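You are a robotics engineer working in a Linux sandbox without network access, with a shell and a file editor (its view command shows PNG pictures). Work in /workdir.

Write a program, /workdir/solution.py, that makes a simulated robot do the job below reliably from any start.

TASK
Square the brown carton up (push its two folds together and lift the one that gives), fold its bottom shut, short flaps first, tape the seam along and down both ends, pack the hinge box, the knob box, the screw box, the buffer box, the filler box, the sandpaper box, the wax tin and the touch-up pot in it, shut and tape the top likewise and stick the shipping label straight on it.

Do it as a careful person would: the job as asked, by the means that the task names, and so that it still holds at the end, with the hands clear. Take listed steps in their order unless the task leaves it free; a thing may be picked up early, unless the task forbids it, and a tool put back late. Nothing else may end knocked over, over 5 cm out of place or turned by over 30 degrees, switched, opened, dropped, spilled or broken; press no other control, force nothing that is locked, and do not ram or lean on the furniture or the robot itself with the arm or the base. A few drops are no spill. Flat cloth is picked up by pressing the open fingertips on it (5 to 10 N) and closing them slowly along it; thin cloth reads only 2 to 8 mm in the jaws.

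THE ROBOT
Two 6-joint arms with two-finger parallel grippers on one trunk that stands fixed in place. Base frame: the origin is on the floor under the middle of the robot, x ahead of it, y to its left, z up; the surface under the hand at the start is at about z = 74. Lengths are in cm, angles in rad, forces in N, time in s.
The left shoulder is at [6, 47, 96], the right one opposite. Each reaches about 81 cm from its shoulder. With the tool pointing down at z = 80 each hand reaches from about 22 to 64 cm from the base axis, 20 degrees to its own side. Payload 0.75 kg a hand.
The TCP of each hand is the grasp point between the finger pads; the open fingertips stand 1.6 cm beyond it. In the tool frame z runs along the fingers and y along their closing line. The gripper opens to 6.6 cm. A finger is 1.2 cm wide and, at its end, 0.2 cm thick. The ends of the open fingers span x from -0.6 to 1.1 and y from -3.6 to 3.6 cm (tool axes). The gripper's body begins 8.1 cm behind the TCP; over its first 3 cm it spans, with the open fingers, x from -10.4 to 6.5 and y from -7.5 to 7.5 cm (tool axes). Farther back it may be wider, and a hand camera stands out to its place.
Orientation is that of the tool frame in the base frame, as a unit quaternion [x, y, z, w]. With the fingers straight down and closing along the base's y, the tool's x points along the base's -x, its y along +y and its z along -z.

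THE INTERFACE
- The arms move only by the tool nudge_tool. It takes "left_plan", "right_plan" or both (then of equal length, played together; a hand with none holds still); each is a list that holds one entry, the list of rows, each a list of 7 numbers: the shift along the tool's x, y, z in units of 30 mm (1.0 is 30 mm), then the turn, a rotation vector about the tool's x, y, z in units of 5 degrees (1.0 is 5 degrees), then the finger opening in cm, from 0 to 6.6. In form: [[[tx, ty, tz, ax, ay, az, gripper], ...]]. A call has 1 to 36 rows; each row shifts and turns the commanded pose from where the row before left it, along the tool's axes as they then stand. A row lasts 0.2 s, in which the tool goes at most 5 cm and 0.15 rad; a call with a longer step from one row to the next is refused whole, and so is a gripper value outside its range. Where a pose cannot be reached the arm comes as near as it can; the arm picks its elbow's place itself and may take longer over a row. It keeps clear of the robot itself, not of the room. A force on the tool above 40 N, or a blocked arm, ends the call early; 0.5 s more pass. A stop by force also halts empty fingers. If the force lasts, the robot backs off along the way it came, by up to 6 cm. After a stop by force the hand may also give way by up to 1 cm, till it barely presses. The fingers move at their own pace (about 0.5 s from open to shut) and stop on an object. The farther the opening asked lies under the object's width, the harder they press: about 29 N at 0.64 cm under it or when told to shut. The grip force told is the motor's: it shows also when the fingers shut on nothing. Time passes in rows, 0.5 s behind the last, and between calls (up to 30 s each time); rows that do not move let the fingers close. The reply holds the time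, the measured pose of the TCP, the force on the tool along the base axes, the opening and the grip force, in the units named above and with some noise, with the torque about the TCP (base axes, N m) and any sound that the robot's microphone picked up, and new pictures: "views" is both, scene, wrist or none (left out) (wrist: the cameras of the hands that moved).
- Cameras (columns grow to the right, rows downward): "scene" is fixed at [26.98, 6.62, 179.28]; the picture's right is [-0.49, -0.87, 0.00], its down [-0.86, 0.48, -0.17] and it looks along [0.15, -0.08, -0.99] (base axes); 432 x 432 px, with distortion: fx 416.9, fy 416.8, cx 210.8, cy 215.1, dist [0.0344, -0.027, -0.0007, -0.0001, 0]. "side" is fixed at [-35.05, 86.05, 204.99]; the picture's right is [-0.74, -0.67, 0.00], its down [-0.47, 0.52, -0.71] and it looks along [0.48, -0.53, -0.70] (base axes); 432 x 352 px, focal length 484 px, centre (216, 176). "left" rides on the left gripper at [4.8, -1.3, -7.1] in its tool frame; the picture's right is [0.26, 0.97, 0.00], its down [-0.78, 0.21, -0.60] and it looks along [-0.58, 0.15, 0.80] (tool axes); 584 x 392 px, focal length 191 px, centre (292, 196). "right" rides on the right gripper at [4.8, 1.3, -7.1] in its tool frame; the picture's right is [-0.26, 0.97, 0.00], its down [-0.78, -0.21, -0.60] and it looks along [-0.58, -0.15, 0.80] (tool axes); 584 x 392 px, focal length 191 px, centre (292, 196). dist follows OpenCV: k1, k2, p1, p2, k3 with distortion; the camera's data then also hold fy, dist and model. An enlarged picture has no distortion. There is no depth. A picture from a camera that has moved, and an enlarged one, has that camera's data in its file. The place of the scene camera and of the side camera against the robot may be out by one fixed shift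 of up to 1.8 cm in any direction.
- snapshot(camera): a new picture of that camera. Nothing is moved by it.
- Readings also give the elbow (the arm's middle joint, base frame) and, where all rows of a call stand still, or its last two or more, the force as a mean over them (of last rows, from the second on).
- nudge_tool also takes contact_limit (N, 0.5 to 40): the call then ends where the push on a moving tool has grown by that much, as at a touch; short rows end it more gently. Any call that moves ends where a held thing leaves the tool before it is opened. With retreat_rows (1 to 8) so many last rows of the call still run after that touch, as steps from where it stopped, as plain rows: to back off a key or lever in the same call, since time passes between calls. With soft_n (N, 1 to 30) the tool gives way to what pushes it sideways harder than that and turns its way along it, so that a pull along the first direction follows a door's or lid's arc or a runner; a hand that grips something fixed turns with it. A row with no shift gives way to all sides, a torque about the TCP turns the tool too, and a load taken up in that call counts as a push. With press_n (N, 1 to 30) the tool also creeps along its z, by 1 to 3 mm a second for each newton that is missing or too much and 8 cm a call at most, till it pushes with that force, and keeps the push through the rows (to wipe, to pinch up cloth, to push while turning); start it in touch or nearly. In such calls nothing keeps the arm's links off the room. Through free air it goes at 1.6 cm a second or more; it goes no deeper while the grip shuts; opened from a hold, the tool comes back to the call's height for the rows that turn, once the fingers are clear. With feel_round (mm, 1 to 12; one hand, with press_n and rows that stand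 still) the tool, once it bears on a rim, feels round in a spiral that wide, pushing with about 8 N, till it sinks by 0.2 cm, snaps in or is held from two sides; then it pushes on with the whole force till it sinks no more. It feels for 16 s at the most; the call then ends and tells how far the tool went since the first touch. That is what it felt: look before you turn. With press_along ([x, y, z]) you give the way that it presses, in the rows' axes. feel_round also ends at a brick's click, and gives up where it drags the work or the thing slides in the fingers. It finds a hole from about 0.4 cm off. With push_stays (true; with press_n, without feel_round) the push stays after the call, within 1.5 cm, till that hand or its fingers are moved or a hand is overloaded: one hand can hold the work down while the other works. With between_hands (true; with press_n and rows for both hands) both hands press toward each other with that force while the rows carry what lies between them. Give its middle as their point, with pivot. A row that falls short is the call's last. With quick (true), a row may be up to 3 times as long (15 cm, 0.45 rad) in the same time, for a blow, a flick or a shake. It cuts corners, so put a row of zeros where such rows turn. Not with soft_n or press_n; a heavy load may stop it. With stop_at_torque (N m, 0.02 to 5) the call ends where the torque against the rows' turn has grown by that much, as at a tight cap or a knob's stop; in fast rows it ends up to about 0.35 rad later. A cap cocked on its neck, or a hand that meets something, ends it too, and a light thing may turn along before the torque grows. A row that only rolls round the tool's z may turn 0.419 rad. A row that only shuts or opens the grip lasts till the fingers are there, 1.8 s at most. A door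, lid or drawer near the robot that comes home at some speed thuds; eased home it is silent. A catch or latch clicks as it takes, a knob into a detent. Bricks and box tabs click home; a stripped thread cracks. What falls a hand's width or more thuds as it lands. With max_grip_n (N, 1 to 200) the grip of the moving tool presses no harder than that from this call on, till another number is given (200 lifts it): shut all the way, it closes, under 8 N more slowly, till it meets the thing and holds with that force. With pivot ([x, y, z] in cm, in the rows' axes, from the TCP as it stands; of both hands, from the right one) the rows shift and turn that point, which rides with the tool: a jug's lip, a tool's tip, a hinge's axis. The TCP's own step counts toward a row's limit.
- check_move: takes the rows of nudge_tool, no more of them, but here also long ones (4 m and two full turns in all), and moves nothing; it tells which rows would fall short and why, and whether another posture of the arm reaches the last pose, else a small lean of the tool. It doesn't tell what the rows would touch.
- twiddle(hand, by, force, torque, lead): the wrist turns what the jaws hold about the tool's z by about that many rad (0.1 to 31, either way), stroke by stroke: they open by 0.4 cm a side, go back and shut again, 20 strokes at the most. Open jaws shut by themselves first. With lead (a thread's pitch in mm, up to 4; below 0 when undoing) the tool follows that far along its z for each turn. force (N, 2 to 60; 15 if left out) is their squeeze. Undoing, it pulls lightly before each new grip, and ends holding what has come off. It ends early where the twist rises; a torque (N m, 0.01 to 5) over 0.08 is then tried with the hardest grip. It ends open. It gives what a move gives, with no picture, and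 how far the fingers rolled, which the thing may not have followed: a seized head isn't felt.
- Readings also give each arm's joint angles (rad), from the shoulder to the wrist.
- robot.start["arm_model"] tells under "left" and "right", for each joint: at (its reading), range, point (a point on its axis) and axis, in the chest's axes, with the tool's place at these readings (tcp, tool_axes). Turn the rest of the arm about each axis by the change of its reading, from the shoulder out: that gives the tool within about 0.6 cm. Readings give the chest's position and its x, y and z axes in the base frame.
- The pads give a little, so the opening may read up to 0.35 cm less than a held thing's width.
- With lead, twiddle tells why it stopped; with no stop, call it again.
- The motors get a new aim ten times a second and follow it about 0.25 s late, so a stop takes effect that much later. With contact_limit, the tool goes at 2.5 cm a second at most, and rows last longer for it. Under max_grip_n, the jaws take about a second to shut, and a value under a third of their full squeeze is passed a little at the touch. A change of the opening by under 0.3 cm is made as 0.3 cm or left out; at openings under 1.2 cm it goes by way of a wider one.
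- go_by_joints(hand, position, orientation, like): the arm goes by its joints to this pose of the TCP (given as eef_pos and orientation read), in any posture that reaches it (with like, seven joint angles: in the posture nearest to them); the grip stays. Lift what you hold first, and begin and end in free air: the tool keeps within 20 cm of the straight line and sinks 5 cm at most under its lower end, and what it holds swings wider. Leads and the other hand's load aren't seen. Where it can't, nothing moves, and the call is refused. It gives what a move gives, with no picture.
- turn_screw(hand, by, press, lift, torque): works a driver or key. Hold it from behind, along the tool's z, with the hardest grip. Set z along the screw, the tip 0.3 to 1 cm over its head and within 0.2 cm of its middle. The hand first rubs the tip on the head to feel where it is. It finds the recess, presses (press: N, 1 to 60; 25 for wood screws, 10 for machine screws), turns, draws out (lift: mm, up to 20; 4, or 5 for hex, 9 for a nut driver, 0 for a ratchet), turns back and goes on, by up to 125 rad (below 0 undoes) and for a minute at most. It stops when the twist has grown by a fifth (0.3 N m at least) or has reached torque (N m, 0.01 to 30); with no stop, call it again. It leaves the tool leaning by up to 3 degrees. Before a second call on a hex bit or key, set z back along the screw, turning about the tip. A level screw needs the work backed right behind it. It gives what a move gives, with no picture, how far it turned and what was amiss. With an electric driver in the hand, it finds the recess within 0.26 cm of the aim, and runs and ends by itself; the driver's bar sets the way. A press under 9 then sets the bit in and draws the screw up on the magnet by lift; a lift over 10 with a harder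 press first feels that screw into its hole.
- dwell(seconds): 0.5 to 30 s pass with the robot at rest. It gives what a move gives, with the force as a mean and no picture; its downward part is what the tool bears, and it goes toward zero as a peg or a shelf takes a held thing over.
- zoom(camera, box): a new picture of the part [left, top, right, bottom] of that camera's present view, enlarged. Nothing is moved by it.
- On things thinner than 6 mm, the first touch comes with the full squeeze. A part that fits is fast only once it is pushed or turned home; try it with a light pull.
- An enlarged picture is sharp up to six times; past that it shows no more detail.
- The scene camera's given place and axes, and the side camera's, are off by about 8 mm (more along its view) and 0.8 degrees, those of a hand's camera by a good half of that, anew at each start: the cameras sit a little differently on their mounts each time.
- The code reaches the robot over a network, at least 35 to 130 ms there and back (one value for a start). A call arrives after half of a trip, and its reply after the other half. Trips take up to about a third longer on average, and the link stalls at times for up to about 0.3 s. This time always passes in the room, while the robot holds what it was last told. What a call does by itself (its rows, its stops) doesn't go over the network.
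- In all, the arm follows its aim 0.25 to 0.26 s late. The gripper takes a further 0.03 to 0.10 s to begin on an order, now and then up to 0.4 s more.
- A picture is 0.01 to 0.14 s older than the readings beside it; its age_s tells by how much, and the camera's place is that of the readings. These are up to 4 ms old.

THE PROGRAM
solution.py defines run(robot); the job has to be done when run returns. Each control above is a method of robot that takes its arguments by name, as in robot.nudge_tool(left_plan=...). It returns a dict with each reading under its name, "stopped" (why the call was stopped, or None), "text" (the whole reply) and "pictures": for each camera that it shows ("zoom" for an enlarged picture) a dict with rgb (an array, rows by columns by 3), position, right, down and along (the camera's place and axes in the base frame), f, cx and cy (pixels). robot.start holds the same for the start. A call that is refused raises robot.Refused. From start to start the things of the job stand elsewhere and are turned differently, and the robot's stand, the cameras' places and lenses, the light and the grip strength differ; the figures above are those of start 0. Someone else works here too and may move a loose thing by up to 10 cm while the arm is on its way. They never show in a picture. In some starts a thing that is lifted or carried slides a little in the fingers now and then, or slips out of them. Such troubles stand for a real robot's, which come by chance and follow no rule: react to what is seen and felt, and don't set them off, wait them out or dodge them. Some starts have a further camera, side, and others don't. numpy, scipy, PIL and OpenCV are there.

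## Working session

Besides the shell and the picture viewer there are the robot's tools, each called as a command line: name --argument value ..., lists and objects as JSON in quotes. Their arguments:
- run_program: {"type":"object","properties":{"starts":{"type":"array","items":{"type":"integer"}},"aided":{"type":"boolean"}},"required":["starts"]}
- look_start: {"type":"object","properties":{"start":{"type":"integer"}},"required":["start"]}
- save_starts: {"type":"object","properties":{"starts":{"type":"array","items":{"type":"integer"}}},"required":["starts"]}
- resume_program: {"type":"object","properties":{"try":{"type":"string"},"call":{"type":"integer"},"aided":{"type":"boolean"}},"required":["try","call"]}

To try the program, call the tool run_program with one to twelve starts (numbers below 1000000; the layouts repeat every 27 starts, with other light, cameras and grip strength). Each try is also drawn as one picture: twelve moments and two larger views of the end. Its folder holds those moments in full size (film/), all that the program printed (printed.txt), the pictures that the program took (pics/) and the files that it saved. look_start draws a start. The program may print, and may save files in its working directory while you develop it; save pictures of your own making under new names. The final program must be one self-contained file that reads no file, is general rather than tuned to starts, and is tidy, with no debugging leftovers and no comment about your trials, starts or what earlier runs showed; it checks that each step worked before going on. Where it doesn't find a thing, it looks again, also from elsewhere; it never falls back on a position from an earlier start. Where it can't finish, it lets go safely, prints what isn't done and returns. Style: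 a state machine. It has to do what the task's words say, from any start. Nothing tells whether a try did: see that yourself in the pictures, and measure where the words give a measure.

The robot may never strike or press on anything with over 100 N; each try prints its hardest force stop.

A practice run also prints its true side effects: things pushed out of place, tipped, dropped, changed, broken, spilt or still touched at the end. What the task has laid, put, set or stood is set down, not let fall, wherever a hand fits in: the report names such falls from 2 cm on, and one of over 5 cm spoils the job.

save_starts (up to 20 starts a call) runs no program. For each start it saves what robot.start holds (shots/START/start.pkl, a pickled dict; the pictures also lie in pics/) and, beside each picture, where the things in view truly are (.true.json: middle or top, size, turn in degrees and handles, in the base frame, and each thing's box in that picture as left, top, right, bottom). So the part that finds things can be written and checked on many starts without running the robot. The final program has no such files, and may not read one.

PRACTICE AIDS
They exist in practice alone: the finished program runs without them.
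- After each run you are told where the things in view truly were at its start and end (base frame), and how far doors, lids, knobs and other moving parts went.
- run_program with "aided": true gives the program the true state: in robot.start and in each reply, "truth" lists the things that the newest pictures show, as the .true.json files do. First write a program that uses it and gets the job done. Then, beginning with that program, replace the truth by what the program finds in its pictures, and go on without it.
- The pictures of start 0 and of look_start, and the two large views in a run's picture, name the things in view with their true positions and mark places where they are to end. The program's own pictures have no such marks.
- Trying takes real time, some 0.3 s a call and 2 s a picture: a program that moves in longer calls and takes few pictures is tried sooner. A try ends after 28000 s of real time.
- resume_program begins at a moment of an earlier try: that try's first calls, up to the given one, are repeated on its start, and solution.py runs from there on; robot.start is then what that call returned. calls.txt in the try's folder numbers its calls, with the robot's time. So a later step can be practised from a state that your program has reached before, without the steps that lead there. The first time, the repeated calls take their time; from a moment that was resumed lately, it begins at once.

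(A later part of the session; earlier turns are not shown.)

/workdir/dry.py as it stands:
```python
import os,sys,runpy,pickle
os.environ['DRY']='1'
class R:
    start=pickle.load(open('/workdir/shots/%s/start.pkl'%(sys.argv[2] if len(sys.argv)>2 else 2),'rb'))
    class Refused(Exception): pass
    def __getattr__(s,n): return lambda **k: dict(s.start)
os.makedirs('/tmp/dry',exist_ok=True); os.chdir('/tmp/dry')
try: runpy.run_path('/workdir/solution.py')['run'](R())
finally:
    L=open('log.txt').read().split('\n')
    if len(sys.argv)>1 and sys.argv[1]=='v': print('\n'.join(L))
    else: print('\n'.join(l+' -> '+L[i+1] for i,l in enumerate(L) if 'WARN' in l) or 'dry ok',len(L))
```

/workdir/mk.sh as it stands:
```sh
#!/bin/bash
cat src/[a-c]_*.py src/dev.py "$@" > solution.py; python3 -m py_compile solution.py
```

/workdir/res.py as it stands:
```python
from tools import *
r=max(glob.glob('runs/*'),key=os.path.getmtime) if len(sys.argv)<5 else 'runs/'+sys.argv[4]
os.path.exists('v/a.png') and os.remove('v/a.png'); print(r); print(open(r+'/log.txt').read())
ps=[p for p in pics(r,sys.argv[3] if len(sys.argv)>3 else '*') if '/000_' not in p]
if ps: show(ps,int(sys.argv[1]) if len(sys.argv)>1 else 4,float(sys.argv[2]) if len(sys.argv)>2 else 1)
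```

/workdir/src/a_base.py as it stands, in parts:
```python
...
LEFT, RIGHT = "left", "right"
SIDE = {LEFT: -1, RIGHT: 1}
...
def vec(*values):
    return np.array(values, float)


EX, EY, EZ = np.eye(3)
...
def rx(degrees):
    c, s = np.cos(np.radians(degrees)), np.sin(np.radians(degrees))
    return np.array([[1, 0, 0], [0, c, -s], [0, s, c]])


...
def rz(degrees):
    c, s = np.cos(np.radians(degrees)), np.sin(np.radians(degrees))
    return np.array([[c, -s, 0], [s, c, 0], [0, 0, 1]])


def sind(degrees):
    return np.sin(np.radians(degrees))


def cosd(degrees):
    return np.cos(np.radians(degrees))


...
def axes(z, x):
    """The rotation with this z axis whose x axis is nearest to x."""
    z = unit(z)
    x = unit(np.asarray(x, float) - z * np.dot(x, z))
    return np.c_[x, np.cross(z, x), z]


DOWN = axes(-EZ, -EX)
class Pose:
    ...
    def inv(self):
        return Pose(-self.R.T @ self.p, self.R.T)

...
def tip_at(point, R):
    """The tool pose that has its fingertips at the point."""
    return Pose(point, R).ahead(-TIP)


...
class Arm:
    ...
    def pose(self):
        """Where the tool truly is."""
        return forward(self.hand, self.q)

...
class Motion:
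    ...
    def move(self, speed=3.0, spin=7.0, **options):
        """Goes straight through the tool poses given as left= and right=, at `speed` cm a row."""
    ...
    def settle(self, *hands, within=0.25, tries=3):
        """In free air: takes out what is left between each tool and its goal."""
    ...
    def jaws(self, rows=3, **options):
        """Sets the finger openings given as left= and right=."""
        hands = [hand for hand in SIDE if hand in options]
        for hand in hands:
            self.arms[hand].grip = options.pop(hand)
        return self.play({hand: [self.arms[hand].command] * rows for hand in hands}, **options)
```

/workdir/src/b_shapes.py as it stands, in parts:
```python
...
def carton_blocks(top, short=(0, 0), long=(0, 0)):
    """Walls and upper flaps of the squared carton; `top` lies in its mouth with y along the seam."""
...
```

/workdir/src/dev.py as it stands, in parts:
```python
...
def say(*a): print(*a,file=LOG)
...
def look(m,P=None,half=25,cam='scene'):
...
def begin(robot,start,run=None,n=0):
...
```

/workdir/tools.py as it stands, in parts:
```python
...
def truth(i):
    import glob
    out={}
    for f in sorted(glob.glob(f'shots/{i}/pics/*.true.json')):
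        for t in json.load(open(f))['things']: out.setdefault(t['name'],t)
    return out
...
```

resume_program --try "037_start2" --call 91 --aided true

```text
start 2: the program ran to its end; ended at 244 s after 10 calls; force stops 0; side effects: none; picture: runs/038_start2/film.png
truly, at the start (base frame, cm): brown carton middle [41.0, -3.5, 74.2], turned -90.0 degrees; hinge box middle [37.1, 13.9, 75.8], turned -92.0 degrees; brown carton inside top [36.5, -3.5, 82.8], turned -90.0 degrees; knob box middle [27.5, 25.7, 76.0], turned 158.0 degrees; screw box middle [65.2, 21.4, 75.4], turned -83.0 degrees; buffer box middle [35.7, 29.5, 75.1], turned -169.0 degrees; filler box middle [52.3, 16.1, 75.1], turned -78.0 degrees; sandpaper box middle [47.8, 30.5, 75.2], turned -45.0 degrees; wax tin middle [61.5, -5.5, 75.3], turned -15.0 degrees; touch-up pot middle [36.5, 22.1, 76.0], turned -11.0 degrees; shipping label middle [65.5, -28.0, 81.5], turned -90.0 degrees; brown carton back bottom flap middle [31.6, -20.5, 75.2], turned to 0.0 degrees (shut 90.0, open 0.0); brown carton front bottom flap middle [31.6, -3.5, 74.2], turned to 0.0 degrees (shut 90.0, open 0.0); end rail middle [39.0, 42.5, 84.3], turned -90.0 degrees; brown carton left bottom flap middle [32.0, 0.0, 74.9], turned to 0.0 degrees (shut 90.0, open 0.0); brown carton back wall middle [41.0, -20.5, 75.2], turned to 178.0 degrees (shut 90.0, open 0.0)
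truly, at the end (base frame, cm): brown carton middle [30.3, -8.3, 87.6], turned -100.0 degrees; hinge box middle [37.1, 13.9, 75.8], turned -92.0 degrees; brown carton inside top [38.9, -9.9, 92.1], turned -100.0 degrees; knob box middle [27.5, 25.7, 76.0], turned 158.0 degrees; screw box middle [65.2, 21.4, 75.4], turned -83.0 degrees; buffer box middle [35.7, 29.5, 75.1], turned -169.0 degrees; filler box middle [52.3, 16.1, 75.1], turned -78.0 degrees; sandpaper box middle [47.8, 30.5, 75.2], turned -45.0 degrees; wax tin middle [61.5, -5.5, 75.3], turned -15.0 degrees; touch-up pot middle [36.5, 22.1, 76.0], turned -11.0 degrees; shipping label middle [65.5, -28.0, 81.5], turned -90.0 degrees; brown carton front bottom flap middle [33.5, -8.9, 95.5], turned to 49.2 degrees (shut 90.0, open 0.0); red tape gun middle [44.9, -46.1, 76.9], turned 10.0 degrees; brown carton left bottom flap middle [40.3, -2.2, 92.3], turned to 90.2 degrees (shut 90.0, open 0.0); brown carton back bottom flap middle [44.2, -10.9, 95.5], turned to 49.3 degrees (shut 90.0, open 0.0); brown carton left wall middle [41.1, 2.1, 87.6], turned to 89.9 degrees (shut 90.0, open 0.0)
truly, parts that move: brown carton back bottom flap turns from 90 (shut) to 0 (open) degrees: 0 at the start, 0 to 84 on the way, 49.3 at the end; brown carton front bottom flap turns from 90 (shut) to 0 (open) degrees: 0 at the start, 0 to 83.8 on the way, 49.2 at the end; brown carton left bottom flap turns from 90 (shut) to 0 (open) degrees: 0 at the start, 0 to 90.3 on the way, 90.2 at the end; brown carton back wall turns from 90 (shut) to 0 (open) degrees: 178 at the start, 90.1 to 178 on the way, 90.1 at the end; brown carton right bottom flap turns from 90 (shut) to 0 (open) degrees: 89.5 at the start, 89.4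 to 89.5 on the way, 89.4 at the end; brown carton right wall turns from 90 (shut) to 0 (open) degrees: 87.8 at the start, 87.8 to 87.8 on the way, 87.8 at the end; brown carton left wall turns from 90 (shut) to 0 (open) degrees: 87.8 at the start, 87.8 to 89.9 on the way, 89.9 at the end
```

```bash
cd /workdir; python3 res.py 2 1 '*zoom' | cut -c1-200
```

```text
runs/038_start2
92 230.6  r tip [44.1 -25.9 108.3] err [-0. -0.3 -0.2] F [0 0 -4] g 6.55
93 234.5  r tip [57.1 -44.3 89.6] err [0.4 0.6 0.2] F [-7 -2 0] g 6.55
    back bottom flap 49 | front bottom flap 49 | left bottom flap 90 | left wall 90 brown carton [30.3, -8.3, 87.6] yaw -100.0 tilt 90 red tape gun [44.9, -46.1, 76.9] yaw 10.0 tilt 0
96 238.2  r tip [55.8 -52.8 87.7] err [-0.3 0.5 -0.7] F [1 0 2] g 6.55
    back bottom flap 49 | front bottom flap 49 | left bottom flap 90 | left wall 90 brown carton [30.3, -8.3, 87.6] yaw -100.0 tilt 90 red tape gun [44.9, -46.1, 76.9] yaw 10.0 tilt 0
99 243.7  r tip [54. -40. 85.7] err [-0. 0.4 -0. ] F [2 1 2] g 6.55
    back bottom flap 49 | front bottom flap 49 | left bottom flap 90 | left wall 90 brown carton [30.3, -8.3, 87.6] yaw -100.0 tilt 90 red tape gun [44.9, -46.1, 76.9] yaw 10.0 tilt 0
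```

View /workdir/v/a.png

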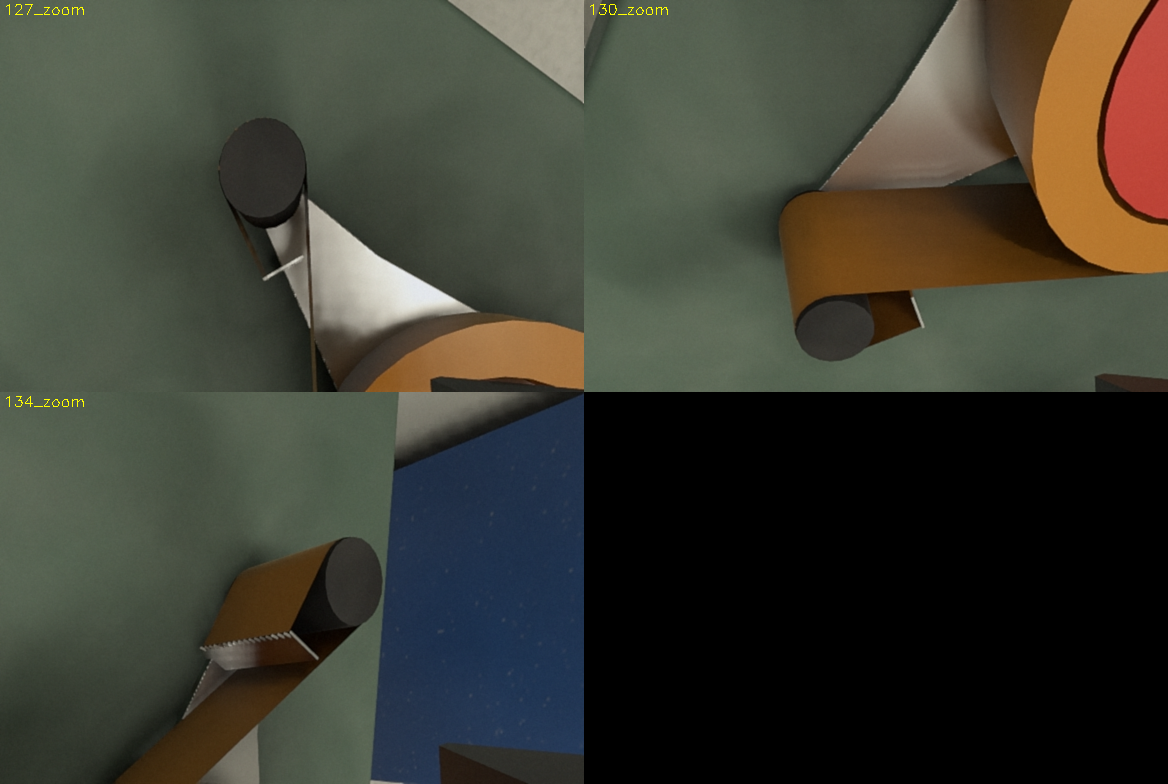

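```bash
cd /workdir; cat >> src/b_shapes.py <<'E'


ROLLER, ROLLER_RADIUS = vec(14.1, -5.15, 0), 1.2
ROLL, ROLL_RADIUS = vec(3.85, 0.7, 0), 5.3
GUN = np.vstack([[ROLL + ROLL_RADIUS * rz(a)[:, 0] + z * EZ for a in range(0, 360, 12) for z in (-2.9, 0, 2.5)],
                 [vec(x, -1.7 + y, z) for x in np.arange(-14.4, -1.5, 1.2) for y in (-1.1, 1.1) for z in (-1.7, 1.7)]])
E
cat > exp/e13.py <<'E'
HOLD=Pose((-4.26,-2.37,-.46),axes((.66,.01,-.75),(-.75,0,-.66)))
def gun(C,y,z,theta,x=0):
    """roller centre at (x,y,z) of C, handle theta from the vertical toward +y"""
    Rg=rx(-theta)@np.c_[-EZ,-EY,-EX]
    return C@Pose(vec(x,y,z)-Rg@ROLLER,Rg)@HOLD
def endtool(h,t): s=SIDE[h]; return axes((0,s*sind(t),-cosd(t)),(0,-s,0))
def run(robot):
    m,L,R=begin(robot,2,'037_start2',91)
    C=Pose((38.85,-9.9,92.6),rz(-10)); c=C.p
    G=Pose((44.9,-46.1,76.9),rz(10)); R.grip=5; L.grip=6.6
    m.world=carton_blocks(C,(90,90),(49,49))
    g=G@Pose((-4.1,-1.7,-.55),DOWN)
    def hold(z,y=7): return C@tip_at((0,y,z),endtool(LEFT,35))
    m.move(right=[R.goal+vec(0,-15,3),g+vec(0,0,20),g+vec(0,0,5)],left=[L.goal+vec(0,0,3),hold(9)]); m.settle(LEFT,RIGHT)
    m.world=carton_blocks(C,(90,90),(90,90))
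    m.move(right=g,left=hold(0),speed=1,free=False)
    m.jaws(right=0,rows=5); R.held=HOLD.inv()@GUN
    m.move(right=g+vec(0,0,14),speed=1,free=False)
    look(m,c,25)
    m.move(right=[g+vec(0,0,28),gun(C,-18,-5,-30)],spin=5,free=False); m.settle(RIGHT)
    look(m,c+vec(0,-12,0),25); say(m.robot.truth.get('red tape gun'), R.pose@HOLD.inv()@vec(0,0,0))
    m.move(right=gun(C,-13,-5,-30),speed=.6,free=False)
    look(m,c+vec(0,-12,0),12)
    m.move(right=gun(C,-13,-1,-30),speed=.6,free=False)
    look(m,c+vec(0,-12,0),12)
    m.move(right=[gun(C,-12.2-.8*cosd(a),.4+.8*sind(a),-30) for a in (0,30,60,90)]+[gun(C,-8,1.2,-20)],speed=.6,free=False)
    look(m,c+vec(0,-12,0),12)
    m.move(right=gun(C,0,1.2,0),speed=.6,free=False)
    look(m,c+vec(0,-8,0),12)
E
./mk.sh exp/e13.py; python3 dry.py v
```

```text
92 l tip [ 40.1  -3.  101.6] q [ 46  36  49  29  74 -57] r tip [ 41.2 -48.5  79.8] q [ -2  17 119   0  44 -12]
  WARN left finger/flap long -1 0.5 at 8/9; left finger/flap long +1 0.5 at 8/9
93 l tip [40.1 -3.  92.6] q [ 46  37  64  32  60 -65] r tip [ 41.2 -48.5  74.8] q [ -2  24 120   0  35 -12]
94 r tip [ 41.2 -48.5  74.8] q [ -2  24 120   0  35 -12]
  WARN right held/table -4.0 at 1/14
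95 r tip [ 41.2 -48.5  88.8] q [ -2   6 114   0  60 -12]
96 r tip [ 35.4 -38.8 101.2] q [  19  -42  149  -14   19 -127]
None [ 33.73 -38.96  97.24]
97 r tip [ 36.3 -33.9 101.2] q [ 35 -35 145 -47  24 -85]
98 r tip [ 36.3 -33.9 105.2] q [ 35 -37 139 -36  31 -99]
99 r tip [ 37.6 -26.5 109.1] q [ 52 -22 119 -45  52 -90]
100 r tip [ 40.  -12.9 111.1] q [  64   10   78  -47   80 -102]
```

resume_program --try "037_start2" --call 91 --aided true

```text
start 2: the program ran to its end; ended at 270 s after 19 calls; force stops 0; side effects: kit carton back bottom is still touched; kit carton front bottom is still touched; kit gun is still touched; picture: runs/039_start2/film.png
truly, at the start (base frame, cm): brown carton middle [41.0, -3.5, 74.2], turned -90.0 degrees; hinge box middle [37.1, 13.9, 75.8], turned -92.0 degrees; brown carton inside top [36.5, -3.5, 82.8], turned -90.0 degrees; knob box middle [27.5, 25.7, 76.0], turned 158.0 degrees; screw box middle [65.2, 21.4, 75.4], turned -83.0 degrees; buffer box middle [35.7, 29.5, 75.1], turned -169.0 degrees; filler box middle [52.3, 16.1, 75.1], turned -78.0 degrees; sandpaper box middle [47.8, 30.5, 75.2], turned -45.0 degrees; wax tin middle [61.5, -5.5, 75.3], turned -15.0 degrees; touch-up pot middle [36.5, 22.1, 76.0], turned -11.0 degrees; shipping label middle [65.5, -28.0, 81.5], turned -90.0 degrees; brown carton back bottom flap middle [31.6, -20.5, 75.2], turned to 0.0 degrees (shut 90.0, open 0.0); brown carton front bottom flap middle [31.6, -3.5, 74.2], turned to 0.0 degrees (shut 90.0, open 0.0); end rail middle [39.0, 42.5, 84.3], turned -90.0 degrees; brown carton left bottom flap middle [32.0, 0.0, 74.9], turned to 0.0 degrees (shut 90.0, open 0.0); brown carton back wall middle [41.0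, -20.5, 75.2], turned to 178.0 degrees (shut 90.0, open 0.0)
truly, at the end (base frame, cm): brown carton middle [30.2, -5.6, 87.8], turned -106.0 degrees; hinge box middle [37.1, 13.9, 75.8], turned -92.0 degrees; brown carton inside top [38.6, -8.0, 92.3], turned -106.0 degrees; knob box middle [27.5, 25.7, 76.0], turned 158.0 degrees; screw box middle [65.2, 21.4, 75.4], turned -83.0 degrees; buffer box middle [35.7, 29.5, 75.1], turned -169.0 degrees; filler box middle [52.3, 16.1, 75.1], turned -78.0 degrees; sandpaper box middle [47.8, 30.5, 75.2], turned -45.0 degrees; wax tin middle [61.5, -5.5, 75.3], turned -15.0 degrees; touch-up pot middle [36.5, 22.1, 76.0], turned -11.0 degrees; shipping label middle [65.5, -28.0, 81.5], turned -90.0 degrees; brown carton left bottom flap middle [41.0, -0.2, 92.4], turned to 90.1 degrees (shut 90.0, open 0.0); brown carton back bottom flap middle [43.0, -8.6, 93.7], turned to 79.8 degrees (shut 90.0, open 0.0); brown carton front bottom flap middle [34.4, -6.7, 93.5], turned to 82.3 degrees (shut 90.0, open 0.0); red tape gun middle [37.5, -18.0, 108.3], turned -117.0 degrees; brown carton left wall middle [42.1, 3.9, 87.6], turned to 91.9 degrees (shut 90.0, open 0.0)
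truly, parts that move: brown carton back bottom flap turns from 90 (shut) to 0 (open) degrees: 0 at the start, 0 to 79.8 on the way, 79.8 at the end; brown carton front bottom flap turns from 90 (shut) to 0 (open) degrees: 0 at the start, 0 to 82.3 on the way, 82.3 at the end; brown carton left bottom flap turns from 90 (shut) to 0 (open) degrees: 0 at the start, 0 to 90.2 on the way, 90.1 at the end; brown carton back wall turns from 90 (shut) to 0 (open) degrees: 178 at the start, 90.1 to 178 on the way, 90.1 at the end; brown carton right bottom flap turns from 90 (shut) to 0 (open) degrees: 89.4 at the start, 89.4 to 89.4 on the way, 89.4 at the end; brown carton left wall turns from 90 (shut) to 0 (open) degrees: 89.9 at the start, 89.9 to 91.9 on the way, 91.9 at the end
```

```bash
cd /workdir; python3 res.py 3 1 '*zoom' | cut -c1-260
```

```text
runs/039_start2
92 234.6  l tip [40.3 -3. 101.7] err [0.2 0. 0.1] F [-8 9 -3] g 6.55 r tip [41.1 -48.2 79.6] err [-0.1 0.3 -0.2] F [2 0 2] g 4.97
93 235.7  r tip [40.8 -48.4 79.5] err [-0.3 0.1 -0.3] F [0 -1 1] g 4.97
94 236.7  l tip [40.2 -3.1 101.4] err [0.2 -0.1 -0.2] F [10 -11 4] g 6.55 r tip [41.7 -48.5 79.9] err [0.5 -0. 0.2] F [-5 0 0] g 4.97
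95 237.8  l tip [39.8 -2.8 101.4] err [-0.2 0.2 -0.2] F [-1 0 -4] g 6.55 r tip [40.8 -48.4 79.3] err [-0.4 0.1 -0.4] F [3 0 0] g 4.97
96 240.2  l tip [40.5 -3.1 94.3] err [0.4 -0. 1.7] F [2 0 11] g 6.50 r tip [40.9 -48.3 74.9] err [-0.2 0.2 0.1] F [1 0 3] g 4.97
97 242.0  r tip [40.9 -48.2 74.7] err [-0.3 0.3 -0. ] F [3 -2 9] g 2.21 left_mean force: [1.93, -0.75, 10.16] right_mean force: [1.3, -0.64, 6.54]
98 245.5  r tip [41.1 -48.5 88.2] err [-0.1 -0.1 -0.6] F [-1 0 -9] g 2.18
    back bottom flap 76 | front bottom flap 77 | left bottom flap 90 | left wall 90 brown carton [30.4, -8.3, 87.6] yaw -100.0 tilt 90 red tape gun [44.2, -45.5, 86.7] yaw 10.0 tilt 42
100 253.5  r tip [35.2 -38.8 100.3] err [-0.2 0. -0.9] F [6 3 -2] g 2.18
101 254.6  r tip [35.5 -38.8 101.2] err [0.1 0.1 0.1] F [2 1 -9] g 2.18
    back bottom flap 77 | front bottom flap 78 | left bottom flap 90 | left wall 90 brown carton [30.4, -8.3, 87.6] yaw -100.0 tilt 90 red tape gun [34.0, -37.6, 96.7] yaw 80.0 tilt 90
{'name': 'red tape gun', 'centre': [34.0, -37.6, 96.7], 'size': [30.7, 12.5, 5.8], 'yaw': 80.0, 'tilt': 90, 'foot_top_z': [80.2, 113.1], 'handles': [[33.5, -40.7, 105.6]], 'n': 102} [ 33.77 -38.9   97.29]
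103 257.2  r tip [36.3 -34.2 101.1] err [0. -0.3 -0.1] F [-5 -7 -6] g 2.27
    back bottom flap 77 | front bottom flap 78 | left bottom flap 90 | left wall 90 brown carton [30.4, -8.3, 87.6] yaw -100.0 tilt 90 red tape gun [35.0, -33.6, 96.5] yaw 78.0 tilt 91
105 259.4  r tip [36.2 -33.9 104.6] err [-0.1 -0. -0.6] F [1 -2 -7] g 2.27
    back bottom flap 77 | front bottom flap 78 | left bottom flap 90 | left wall 90 brown carton [30.4, -8.3, 87.6] yaw -100.0 tilt 90 red tape gun [34.7, -33.4, 100.0] yaw 80.0 tilt 90
107 263.8  r tip [37.9 -27.2 109. ] err [0.2 -0.7 -0.1] F [-3 -10 -7] g 2.72 heard: rip
    back bottom flap 78 | front bottom flap 79 | left bottom flap 90 | left wall 90 brown carton [30.3, -8.2, 87.6] yaw -101.0 tilt 90 red tape gun [35.9, -28.8, 104.5] yaw 138.0 tilt 87
109 269.4  r tip [40.3 -13.8 111.1] err [0.3 -0.8 -0. ] F [-4 -17 -10] g 3.40 heard: rip
    back bottom flap 80 | front bottom flap 82 | left bottom flap 90 | left wall 92 brown carton [30.2, -5.6, 87.8] yaw -106.0 tilt 90 red tape gun [37.5, -18.0, 108.3] yaw -117.0 tilt 74
```

View /workdir/v/a.png

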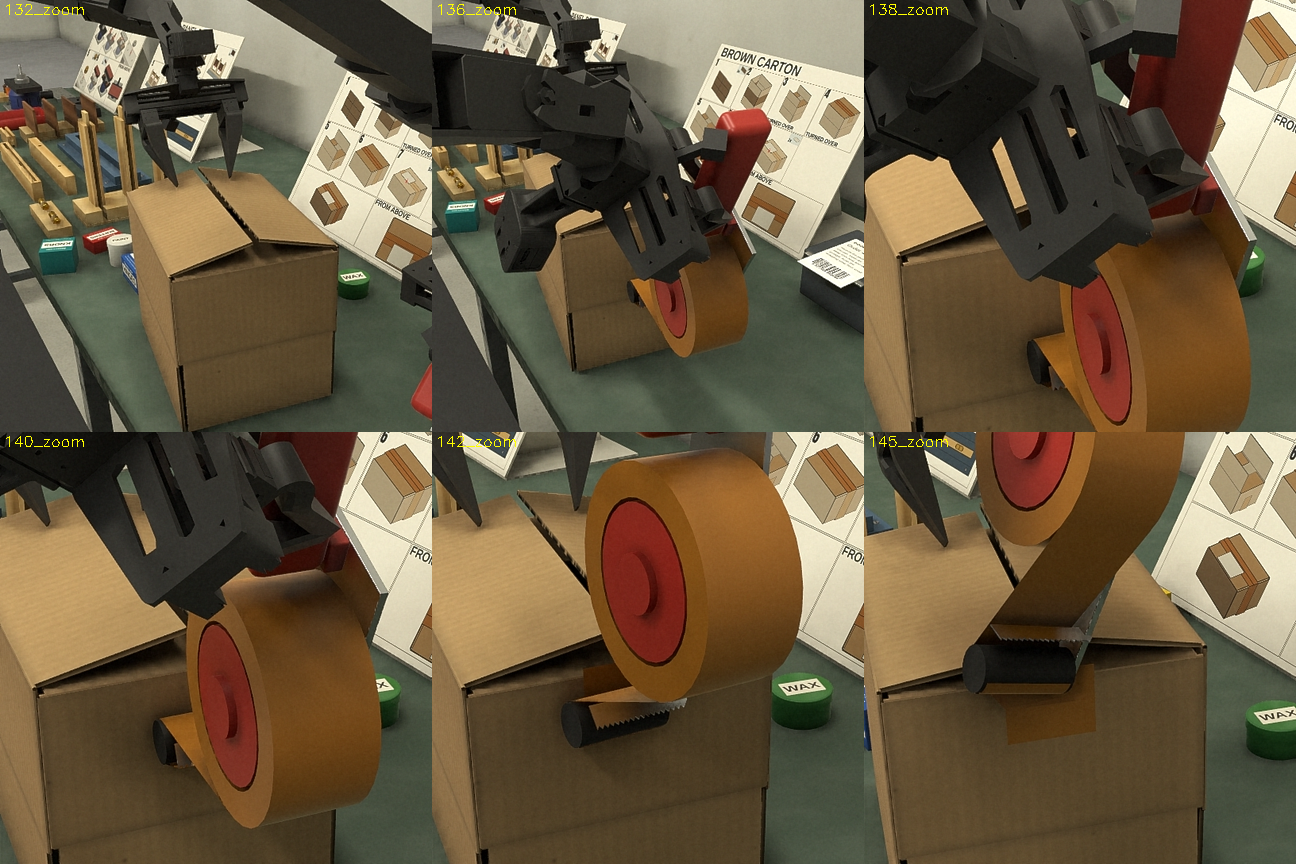

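```bash
cd /workdir; cat > exp/g.py <<'E'
HOLD=Pose((-4.26,-2.37,-.46),axes((.66,.01,-.75),(-.75,0,-.66)))
def gun(C,y,z,theta,x=0):
    """roller centre at (x,y,z) of C, handle theta from the vertical toward +y"""
    Rg=rx(-theta)@np.c_[-EZ,-EY,-EX]
    return C@Pose(vec(x,y,z)-Rg@ROLLER,Rg)@HOLD
def endtool(h,t): s=SIDE[h]; return axes((0,s*sind(t),-cosd(t)),(0,-s,0))
E
cat > exp/e14.py <<'E'
def run(robot):
    m,L,R=begin(robot,2,'039_start2',98)
    C=Pose((38.9,-9.85,92.6),rz(-10)); c=C.p
    G=Pose((44.9,-46.1,76.9),rz(10))
    g=G@Pose((-4.1,-1.7,-.55),DOWN)
    def hold(z,y=7): return C@tip_at((0,y,z),endtool(LEFT,35))
    m.world=carton_blocks(C,(90,90),(90,90))
    m.move(left=hold(-1.6),speed=1,free=False)
    def go(*way,**k):
        m.move(right=[gun(C,y,z+.6,th) for y,z,th in way],free=False,**k)
        say('     roller',C.inv()@R.pose@HOLD.inv()@ROLLER-vec(0,0,.6))
    m.move(right=[g+vec(0,0,28),gun(C,-18,-5,-15)],spin=5,free=False); m.settle(RIGHT)
    look(m,c+vec(0,-12,0),25)
    go((-12.7,-5.5,-15),speed=.6)
    go((-12.9,-2,-15),speed=.6)
    look(m,c+vec(0,-12,0),12)
    go((-12.9,1,-15),(-12.6,2.6,-15),speed=.6)
    look(m,c+vec(0,-12,0),12)
    go((-10,2.6,-15),speed=.6)
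    look(m,c+vec(0,-12,0),12)
    go((-9,1.0,-15),(-5,1.0,-12),speed=.6)
    look(m,c+vec(0,-8,0),12)
    go((0,1.0,-12),speed=.6)
    look(m,c+vec(0,-8,0),12)
E
./mk.sh exp/g.py exp/e14.py; python3 dry.py v
```

```text
  WARN left finger/flap short +1 -0.1 at 1/2; left finger/flap long -1 -0.1 at 1/2; left finger/flap long +1 -0.1 at 1/2
99 l tip [40.1 -3.  91. ] q [ 46  38  66  33  58 -67]
100 r tip [ 36.2 -34.9 103.6] q [ 40 -33 137 -44  43 -98]
101 r tip [ 37.1 -29.7 103.7] q [ 49 -24 130 -50  47 -87]
     roller [ -0.  -12.7  -5.5]
102 r tip [ 37.  -29.9 107.2] q [ 49 -26 125 -45  52 -95]
     roller [ -0.  -12.9  -2. ]
103 r tip [ 37.1 -29.6 111.8] q [  49  -26  116  -41   58 -102]
     roller [ -0.  -12.6   2.6]
104 r tip [ 37.6 -27.1 111.8] q [ 52 -22 113 -43  60 -98]
     roller [  0.  -10.    2.6]
105 r tip [ 38.6 -21.3 110.5] q [ 58 -10 104 -46  64 -93]
     roller [ 0. -5.  1.]
106 r tip [ 39.4 -16.4 110.5] q [ 61  -2  95 -47  67 -92]
     roller [-0. -0.  1.]
```

resume_program --try "039_start2" --call 98 --aided true

```text
start 2: the program ran to its end; ended at 271 s after 16 calls; force stops 0; side effects: kit carton front bottom is still touched; kit gun is still touched; picture: runs/040_start2/film.png
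truly, at the start (base frame, cm): brown carton middle [41.0, -3.5, 74.2], turned -90.0 degrees; hinge box middle [37.1, 13.9, 75.8], turned -92.0 degrees; brown carton inside top [36.5, -3.5, 82.8], turned -90.0 degrees; knob box middle [27.5, 25.7, 76.0], turned 158.0 degrees; screw box middle [65.2, 21.4, 75.4], turned -83.0 degrees; buffer box middle [35.7, 29.5, 75.1], turned -169.0 degrees; filler box middle [52.3, 16.1, 75.1], turned -78.0 degrees; sandpaper box middle [47.8, 30.5, 75.2], turned -45.0 degrees; wax tin middle [61.5, -5.5, 75.3], turned -15.0 degrees; touch-up pot middle [36.5, 22.1, 76.0], turned -11.0 degrees; shipping label middle [65.5, -28.0, 81.5], turned -90.0 degrees; brown carton back bottom flap middle [31.6, -20.5, 75.2], turned to 0.0 degrees (shut 90.0, open 0.0); brown carton front bottom flap middle [31.6, -3.5, 74.2], turned to 0.0 degrees (shut 90.0, open 0.0); end rail middle [39.0, 42.5, 84.3], turned -90.0 degrees; brown carton left bottom flap middle [32.0, 0.0, 74.9], turned to 0.0 degrees (shut 90.0, open 0.0); brown carton back wall middle [41.0, -20.5, 75.2], turned to 178.0 degrees (shut 90.0, open 0.0)
truly, at the end (base frame, cm): brown carton middle [30.3, -8.4, 87.6], turned -100.0 degrees; hinge box middle [37.1, 13.9, 75.8], turned -92.0 degrees; brown carton inside top [38.9, -9.9, 92.1], turned -100.0 degrees; knob box middle [27.5, 25.7, 76.0], turned 158.0 degrees; screw box middle [65.2, 21.4, 75.4], turned -83.0 degrees; buffer box middle [35.7, 29.5, 75.1], turned -169.0 degrees; filler box middle [52.3, 16.1, 75.1], turned -78.0 degrees; sandpaper box middle [47.8, 30.5, 75.2], turned -45.0 degrees; wax tin middle [61.5, -5.5, 75.3], turned -15.0 degrees; touch-up pot middle [36.5, 22.1, 76.0], turned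 -11.0 degrees; shipping label middle [65.5, -28.0, 81.5], turned -90.0 degrees; brown carton left bottom flap middle [40.3, -2.2, 92.3], turned to 90.2 degrees (shut 90.0, open 0.0); red tape gun middle [37.7, -16.9, 106.8], turned 76.0 degrees; brown carton left wall middle [41.1, 2.1, 87.6], turned to 90.0 degrees (shut 90.0, open 0.0); brown carton back bottom flap middle [43.2, -10.7, 92.7], turned to 90.1 degrees (shut 90.0, open 0.0); brown carton front bottom flap middle [34.6, -9.1, 92.7], turned to 90.3 degrees (shut 90.0, open 0.0)
truly, parts that move: brown carton back bottom flap turns from 90 (shut) to 0 (open) degrees: 0 at the start, 0 to 90.2 on the way, 90.1 at the end; brown carton front bottom flap turns from 90 (shut) to 0 (open) degrees: 0 at the start, 0 to 90.3 on the way, 90.3 at the end; brown carton left bottom flap turns from 90 (shut) to 0 (open) degrees: 0 at the start, 0 to 90.2 on the way, 90.2 at the end; brown carton back wall turns from 90 (shut) to 0 (open) degrees: 178 at the start, 90.1 to 178 on the way, 90.1 at the end; brown carton right bottom flap turns from 90 (shut) to 0 (open) degrees: 89.4 at the start, 89.4 to 89.4 on the way, 89.4 at the end; brown carton left wall turns from 90 (shut) to 0 (open) degrees: 89.9 at the start, 89.9 to 90 on the way, 90 at the end
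```

```bash
cd /workdir; python3 res.py 3 1 '*zoom' | cut -c1-260
```

```text
runs/040_start2
99 246.6  l tip [40.5 -3.2 93.2] err [0.4 -0.2 2.2] F [2 0 13] g 6.43
101 255.3  r tip [36. -34.8 102.8] err [-0.1 0.1 -0.8] F [4 5 -3] g 2.18
102 256.3  r tip [36.3 -35. 103.6] err [0.1 -0.1 0. ] F [3 1 -8] g 2.18
    back bottom flap 88 | front bottom flap 90 | left bottom flap 90 | left wall 90 brown carton [30.4, -8.4, 87.6] yaw -100.0 tilt 90 red tape gun [34.6, -35.2, 99.2] yaw 79.0 tilt 90
104 258.9  r tip [37.1 -30.2 104. ] err [0. -0.4 0.3] F [-3 -8 -5] g 2.23
     roller [  0.39 -13.46  -5.35]
105 260.8  r tip [37.1 -30.1 106.9] err [0. -0.1 -0.3] F [2 -2 -8] g 2.21
     roller [ -0.01 -13.39  -2.41]
    back bottom flap 88 | front bottom flap 90 | left bottom flap 90 | left wall 90 brown carton [30.4, -8.4, 87.6] yaw -100.0 tilt 90 red tape gun [35.4, -30.7, 102.5] yaw 79.0 tilt 90
107 263.2  r tip [37. -29.6 111.4] err [-0.1 0. -0.3] F [-1 -2 -8] g 2.20
     roller [ -0.22 -12.58   2.27]
    back bottom flap 88 | front bottom flap 90 | left bottom flap 90 | left wall 90 brown carton [30.4, -8.4, 87.6] yaw -100.0 tilt 90 red tape gun [35.3, -30.0, 107.0] yaw 80.0 tilt 90
109 265.0  r tip [37.4 -27.1 112. ] err [-0.1 -0.1 0.2] F [-2 -5 -8] g 2.20
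     roller [ 0.04 -9.84  2.88]
    back bottom flap 88 | front bottom flap 90 | left bottom flap 90 | left wall 90 brown carton [30.4, -8.4, 87.6] yaw -100.0 tilt 90 red tape gun [35.8, -27.5, 107.4] yaw 76.0 tilt 91
111 268.4  r tip [38.5 -21.4 111.1] err [-0.1 -0.1 0.6] F [-2 -6 -4] g 2.20 heard: rip, rip
     roller [ 0.24 -4.54  1.79]
    back bottom flap 90 | front bottom flap 90 | left bottom flap 90 | left wall 90 brown carton [30.3, -8.4, 87.6] yaw -100.0 tilt 90 red tape gun [36.9, -21.8, 106.7] yaw 75.0 tilt 91
113 271.0  r tip [39.3 -16.4 111.1] err [-0.1 -0. 0.5] F [-3 -6 -6] g 2.20
     roller [0.13 0.4  1.68]
    back bottom flap 90 | front bottom flap 90 | left bottom flap 90 | left wall 90 brown carton [30.3, -8.4, 87.6] yaw -100.0 tilt 90 red tape gun [37.7, -16.9, 106.8] yaw 76.0 tilt 91
```

View /workdir/v/a.png

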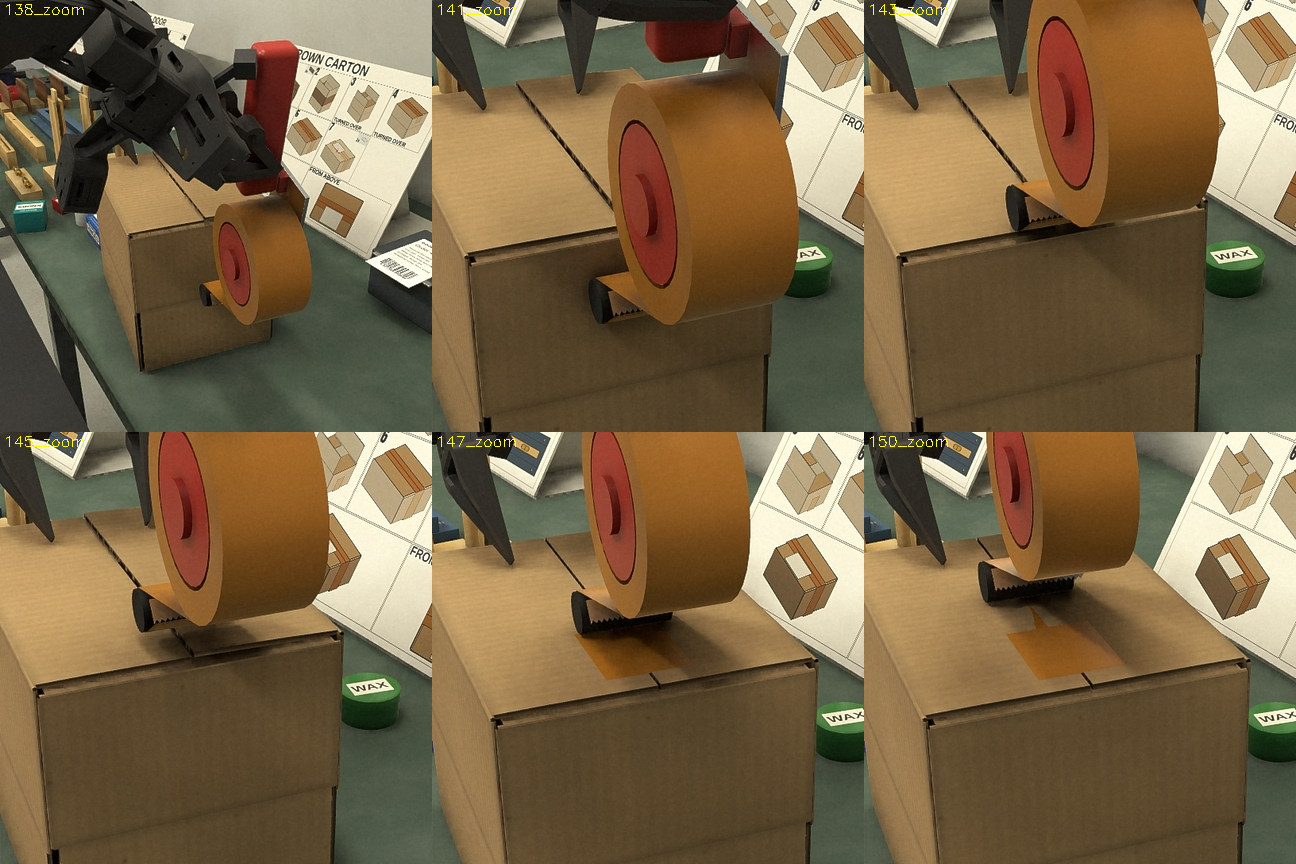

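```bash
cd /workdir; cat > exp/e15.py <<'E'
def run(robot):
    m,L,R=begin(robot,2,'040_start2',113)
    C=Pose((38.9,-9.85,92.6),rz(-10)); c=C.p
    m.world=carton_blocks(C,(90,90),(90,90))
    def go(*way,**k):
        m.move(right=[gun(C,y,z+.6,th) for y,z,th in way],free=False,**k)
        say('     roller',C.inv()@R.pose@HOLD.inv()@ROLLER-vec(0,0,.6))
    go((0,.2,-12),(3,.2,-12),speed=.6)
    look(m,c+vec(0,-4,0),10)
    m.move(left=[L.goal+vec(0,0,4),L.goal+vec(0,12,12)])
    look(m,c+vec(0,-4,0),14)
    go((5,4,-12),speed=.6)
    look(m,c+vec(0,2,0),10);look(m,c+vec(0,2,0),10,'side')
    go((8,1.5,-30),speed=.6,spin=3)
    look(m,c+vec(0,2,0),10)
    go((8,2.5,-45),speed=.6,spin=3)
    look(m,c+vec(0,2,0),10)
    go((10,5,-65),speed=.6,spin=3)
    look(m,c+vec(0,2,0),10)
    go((10,12,-65),speed=1,spin=3)
    look(m,c+vec(0,2,0),14);look(m,c+vec(0,2,0),14,'side')
E
./mk.sh exp/g.py exp/e15.py; python3 dry.py v
```

```text
114 r tip [ 40.  -13.4 109.7] q [ 63   4  90 -47  67 -90]
     roller [0.  3.  0.2]
115 l tip [ 40.1   9.  103. ] q [ 35  17  77  33  72 -71]
116 r tip [ 40.3 -11.5 113.5] q [ 63   8  77 -45  74 -96]
     roller [0. 5. 4.]
117 r tip [ 40.  -13.2 108.3] q [ 61  -2 103 -52  50 -71]
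     roller [0.  8.  1.5]
  WARN right held/flap long -1 0.5 at 6/7; right held/flap long +1 0.5 at 6/7
118 r tip [ 39.5 -16.3 106. ] q [ 56 -11 121 -69  33 -43]
     roller [-0.   8.   2.5]
  WARN right held/flap short -1 -0.1 at 6/7; right held/flap long -1 -0.1 at 3/7; right held/flap long +1 -0.1 at 3/7
119 r tip [ 39.3 -16.9 103. ] q [  53  -10  135 -124   29   26]
     roller [ 0. 10.  5.]
  WARN right held/flap short -1 0.5 at 0/7; right held/flap long -1 -0.1 at 0/7; right held/flap long +1 -0.1 at 0/7
120 r tip [ 39.3 -16.9 110. ] q [ 53 -17 127 -94  24  -8]
     roller [-0. 10. 12.]
```

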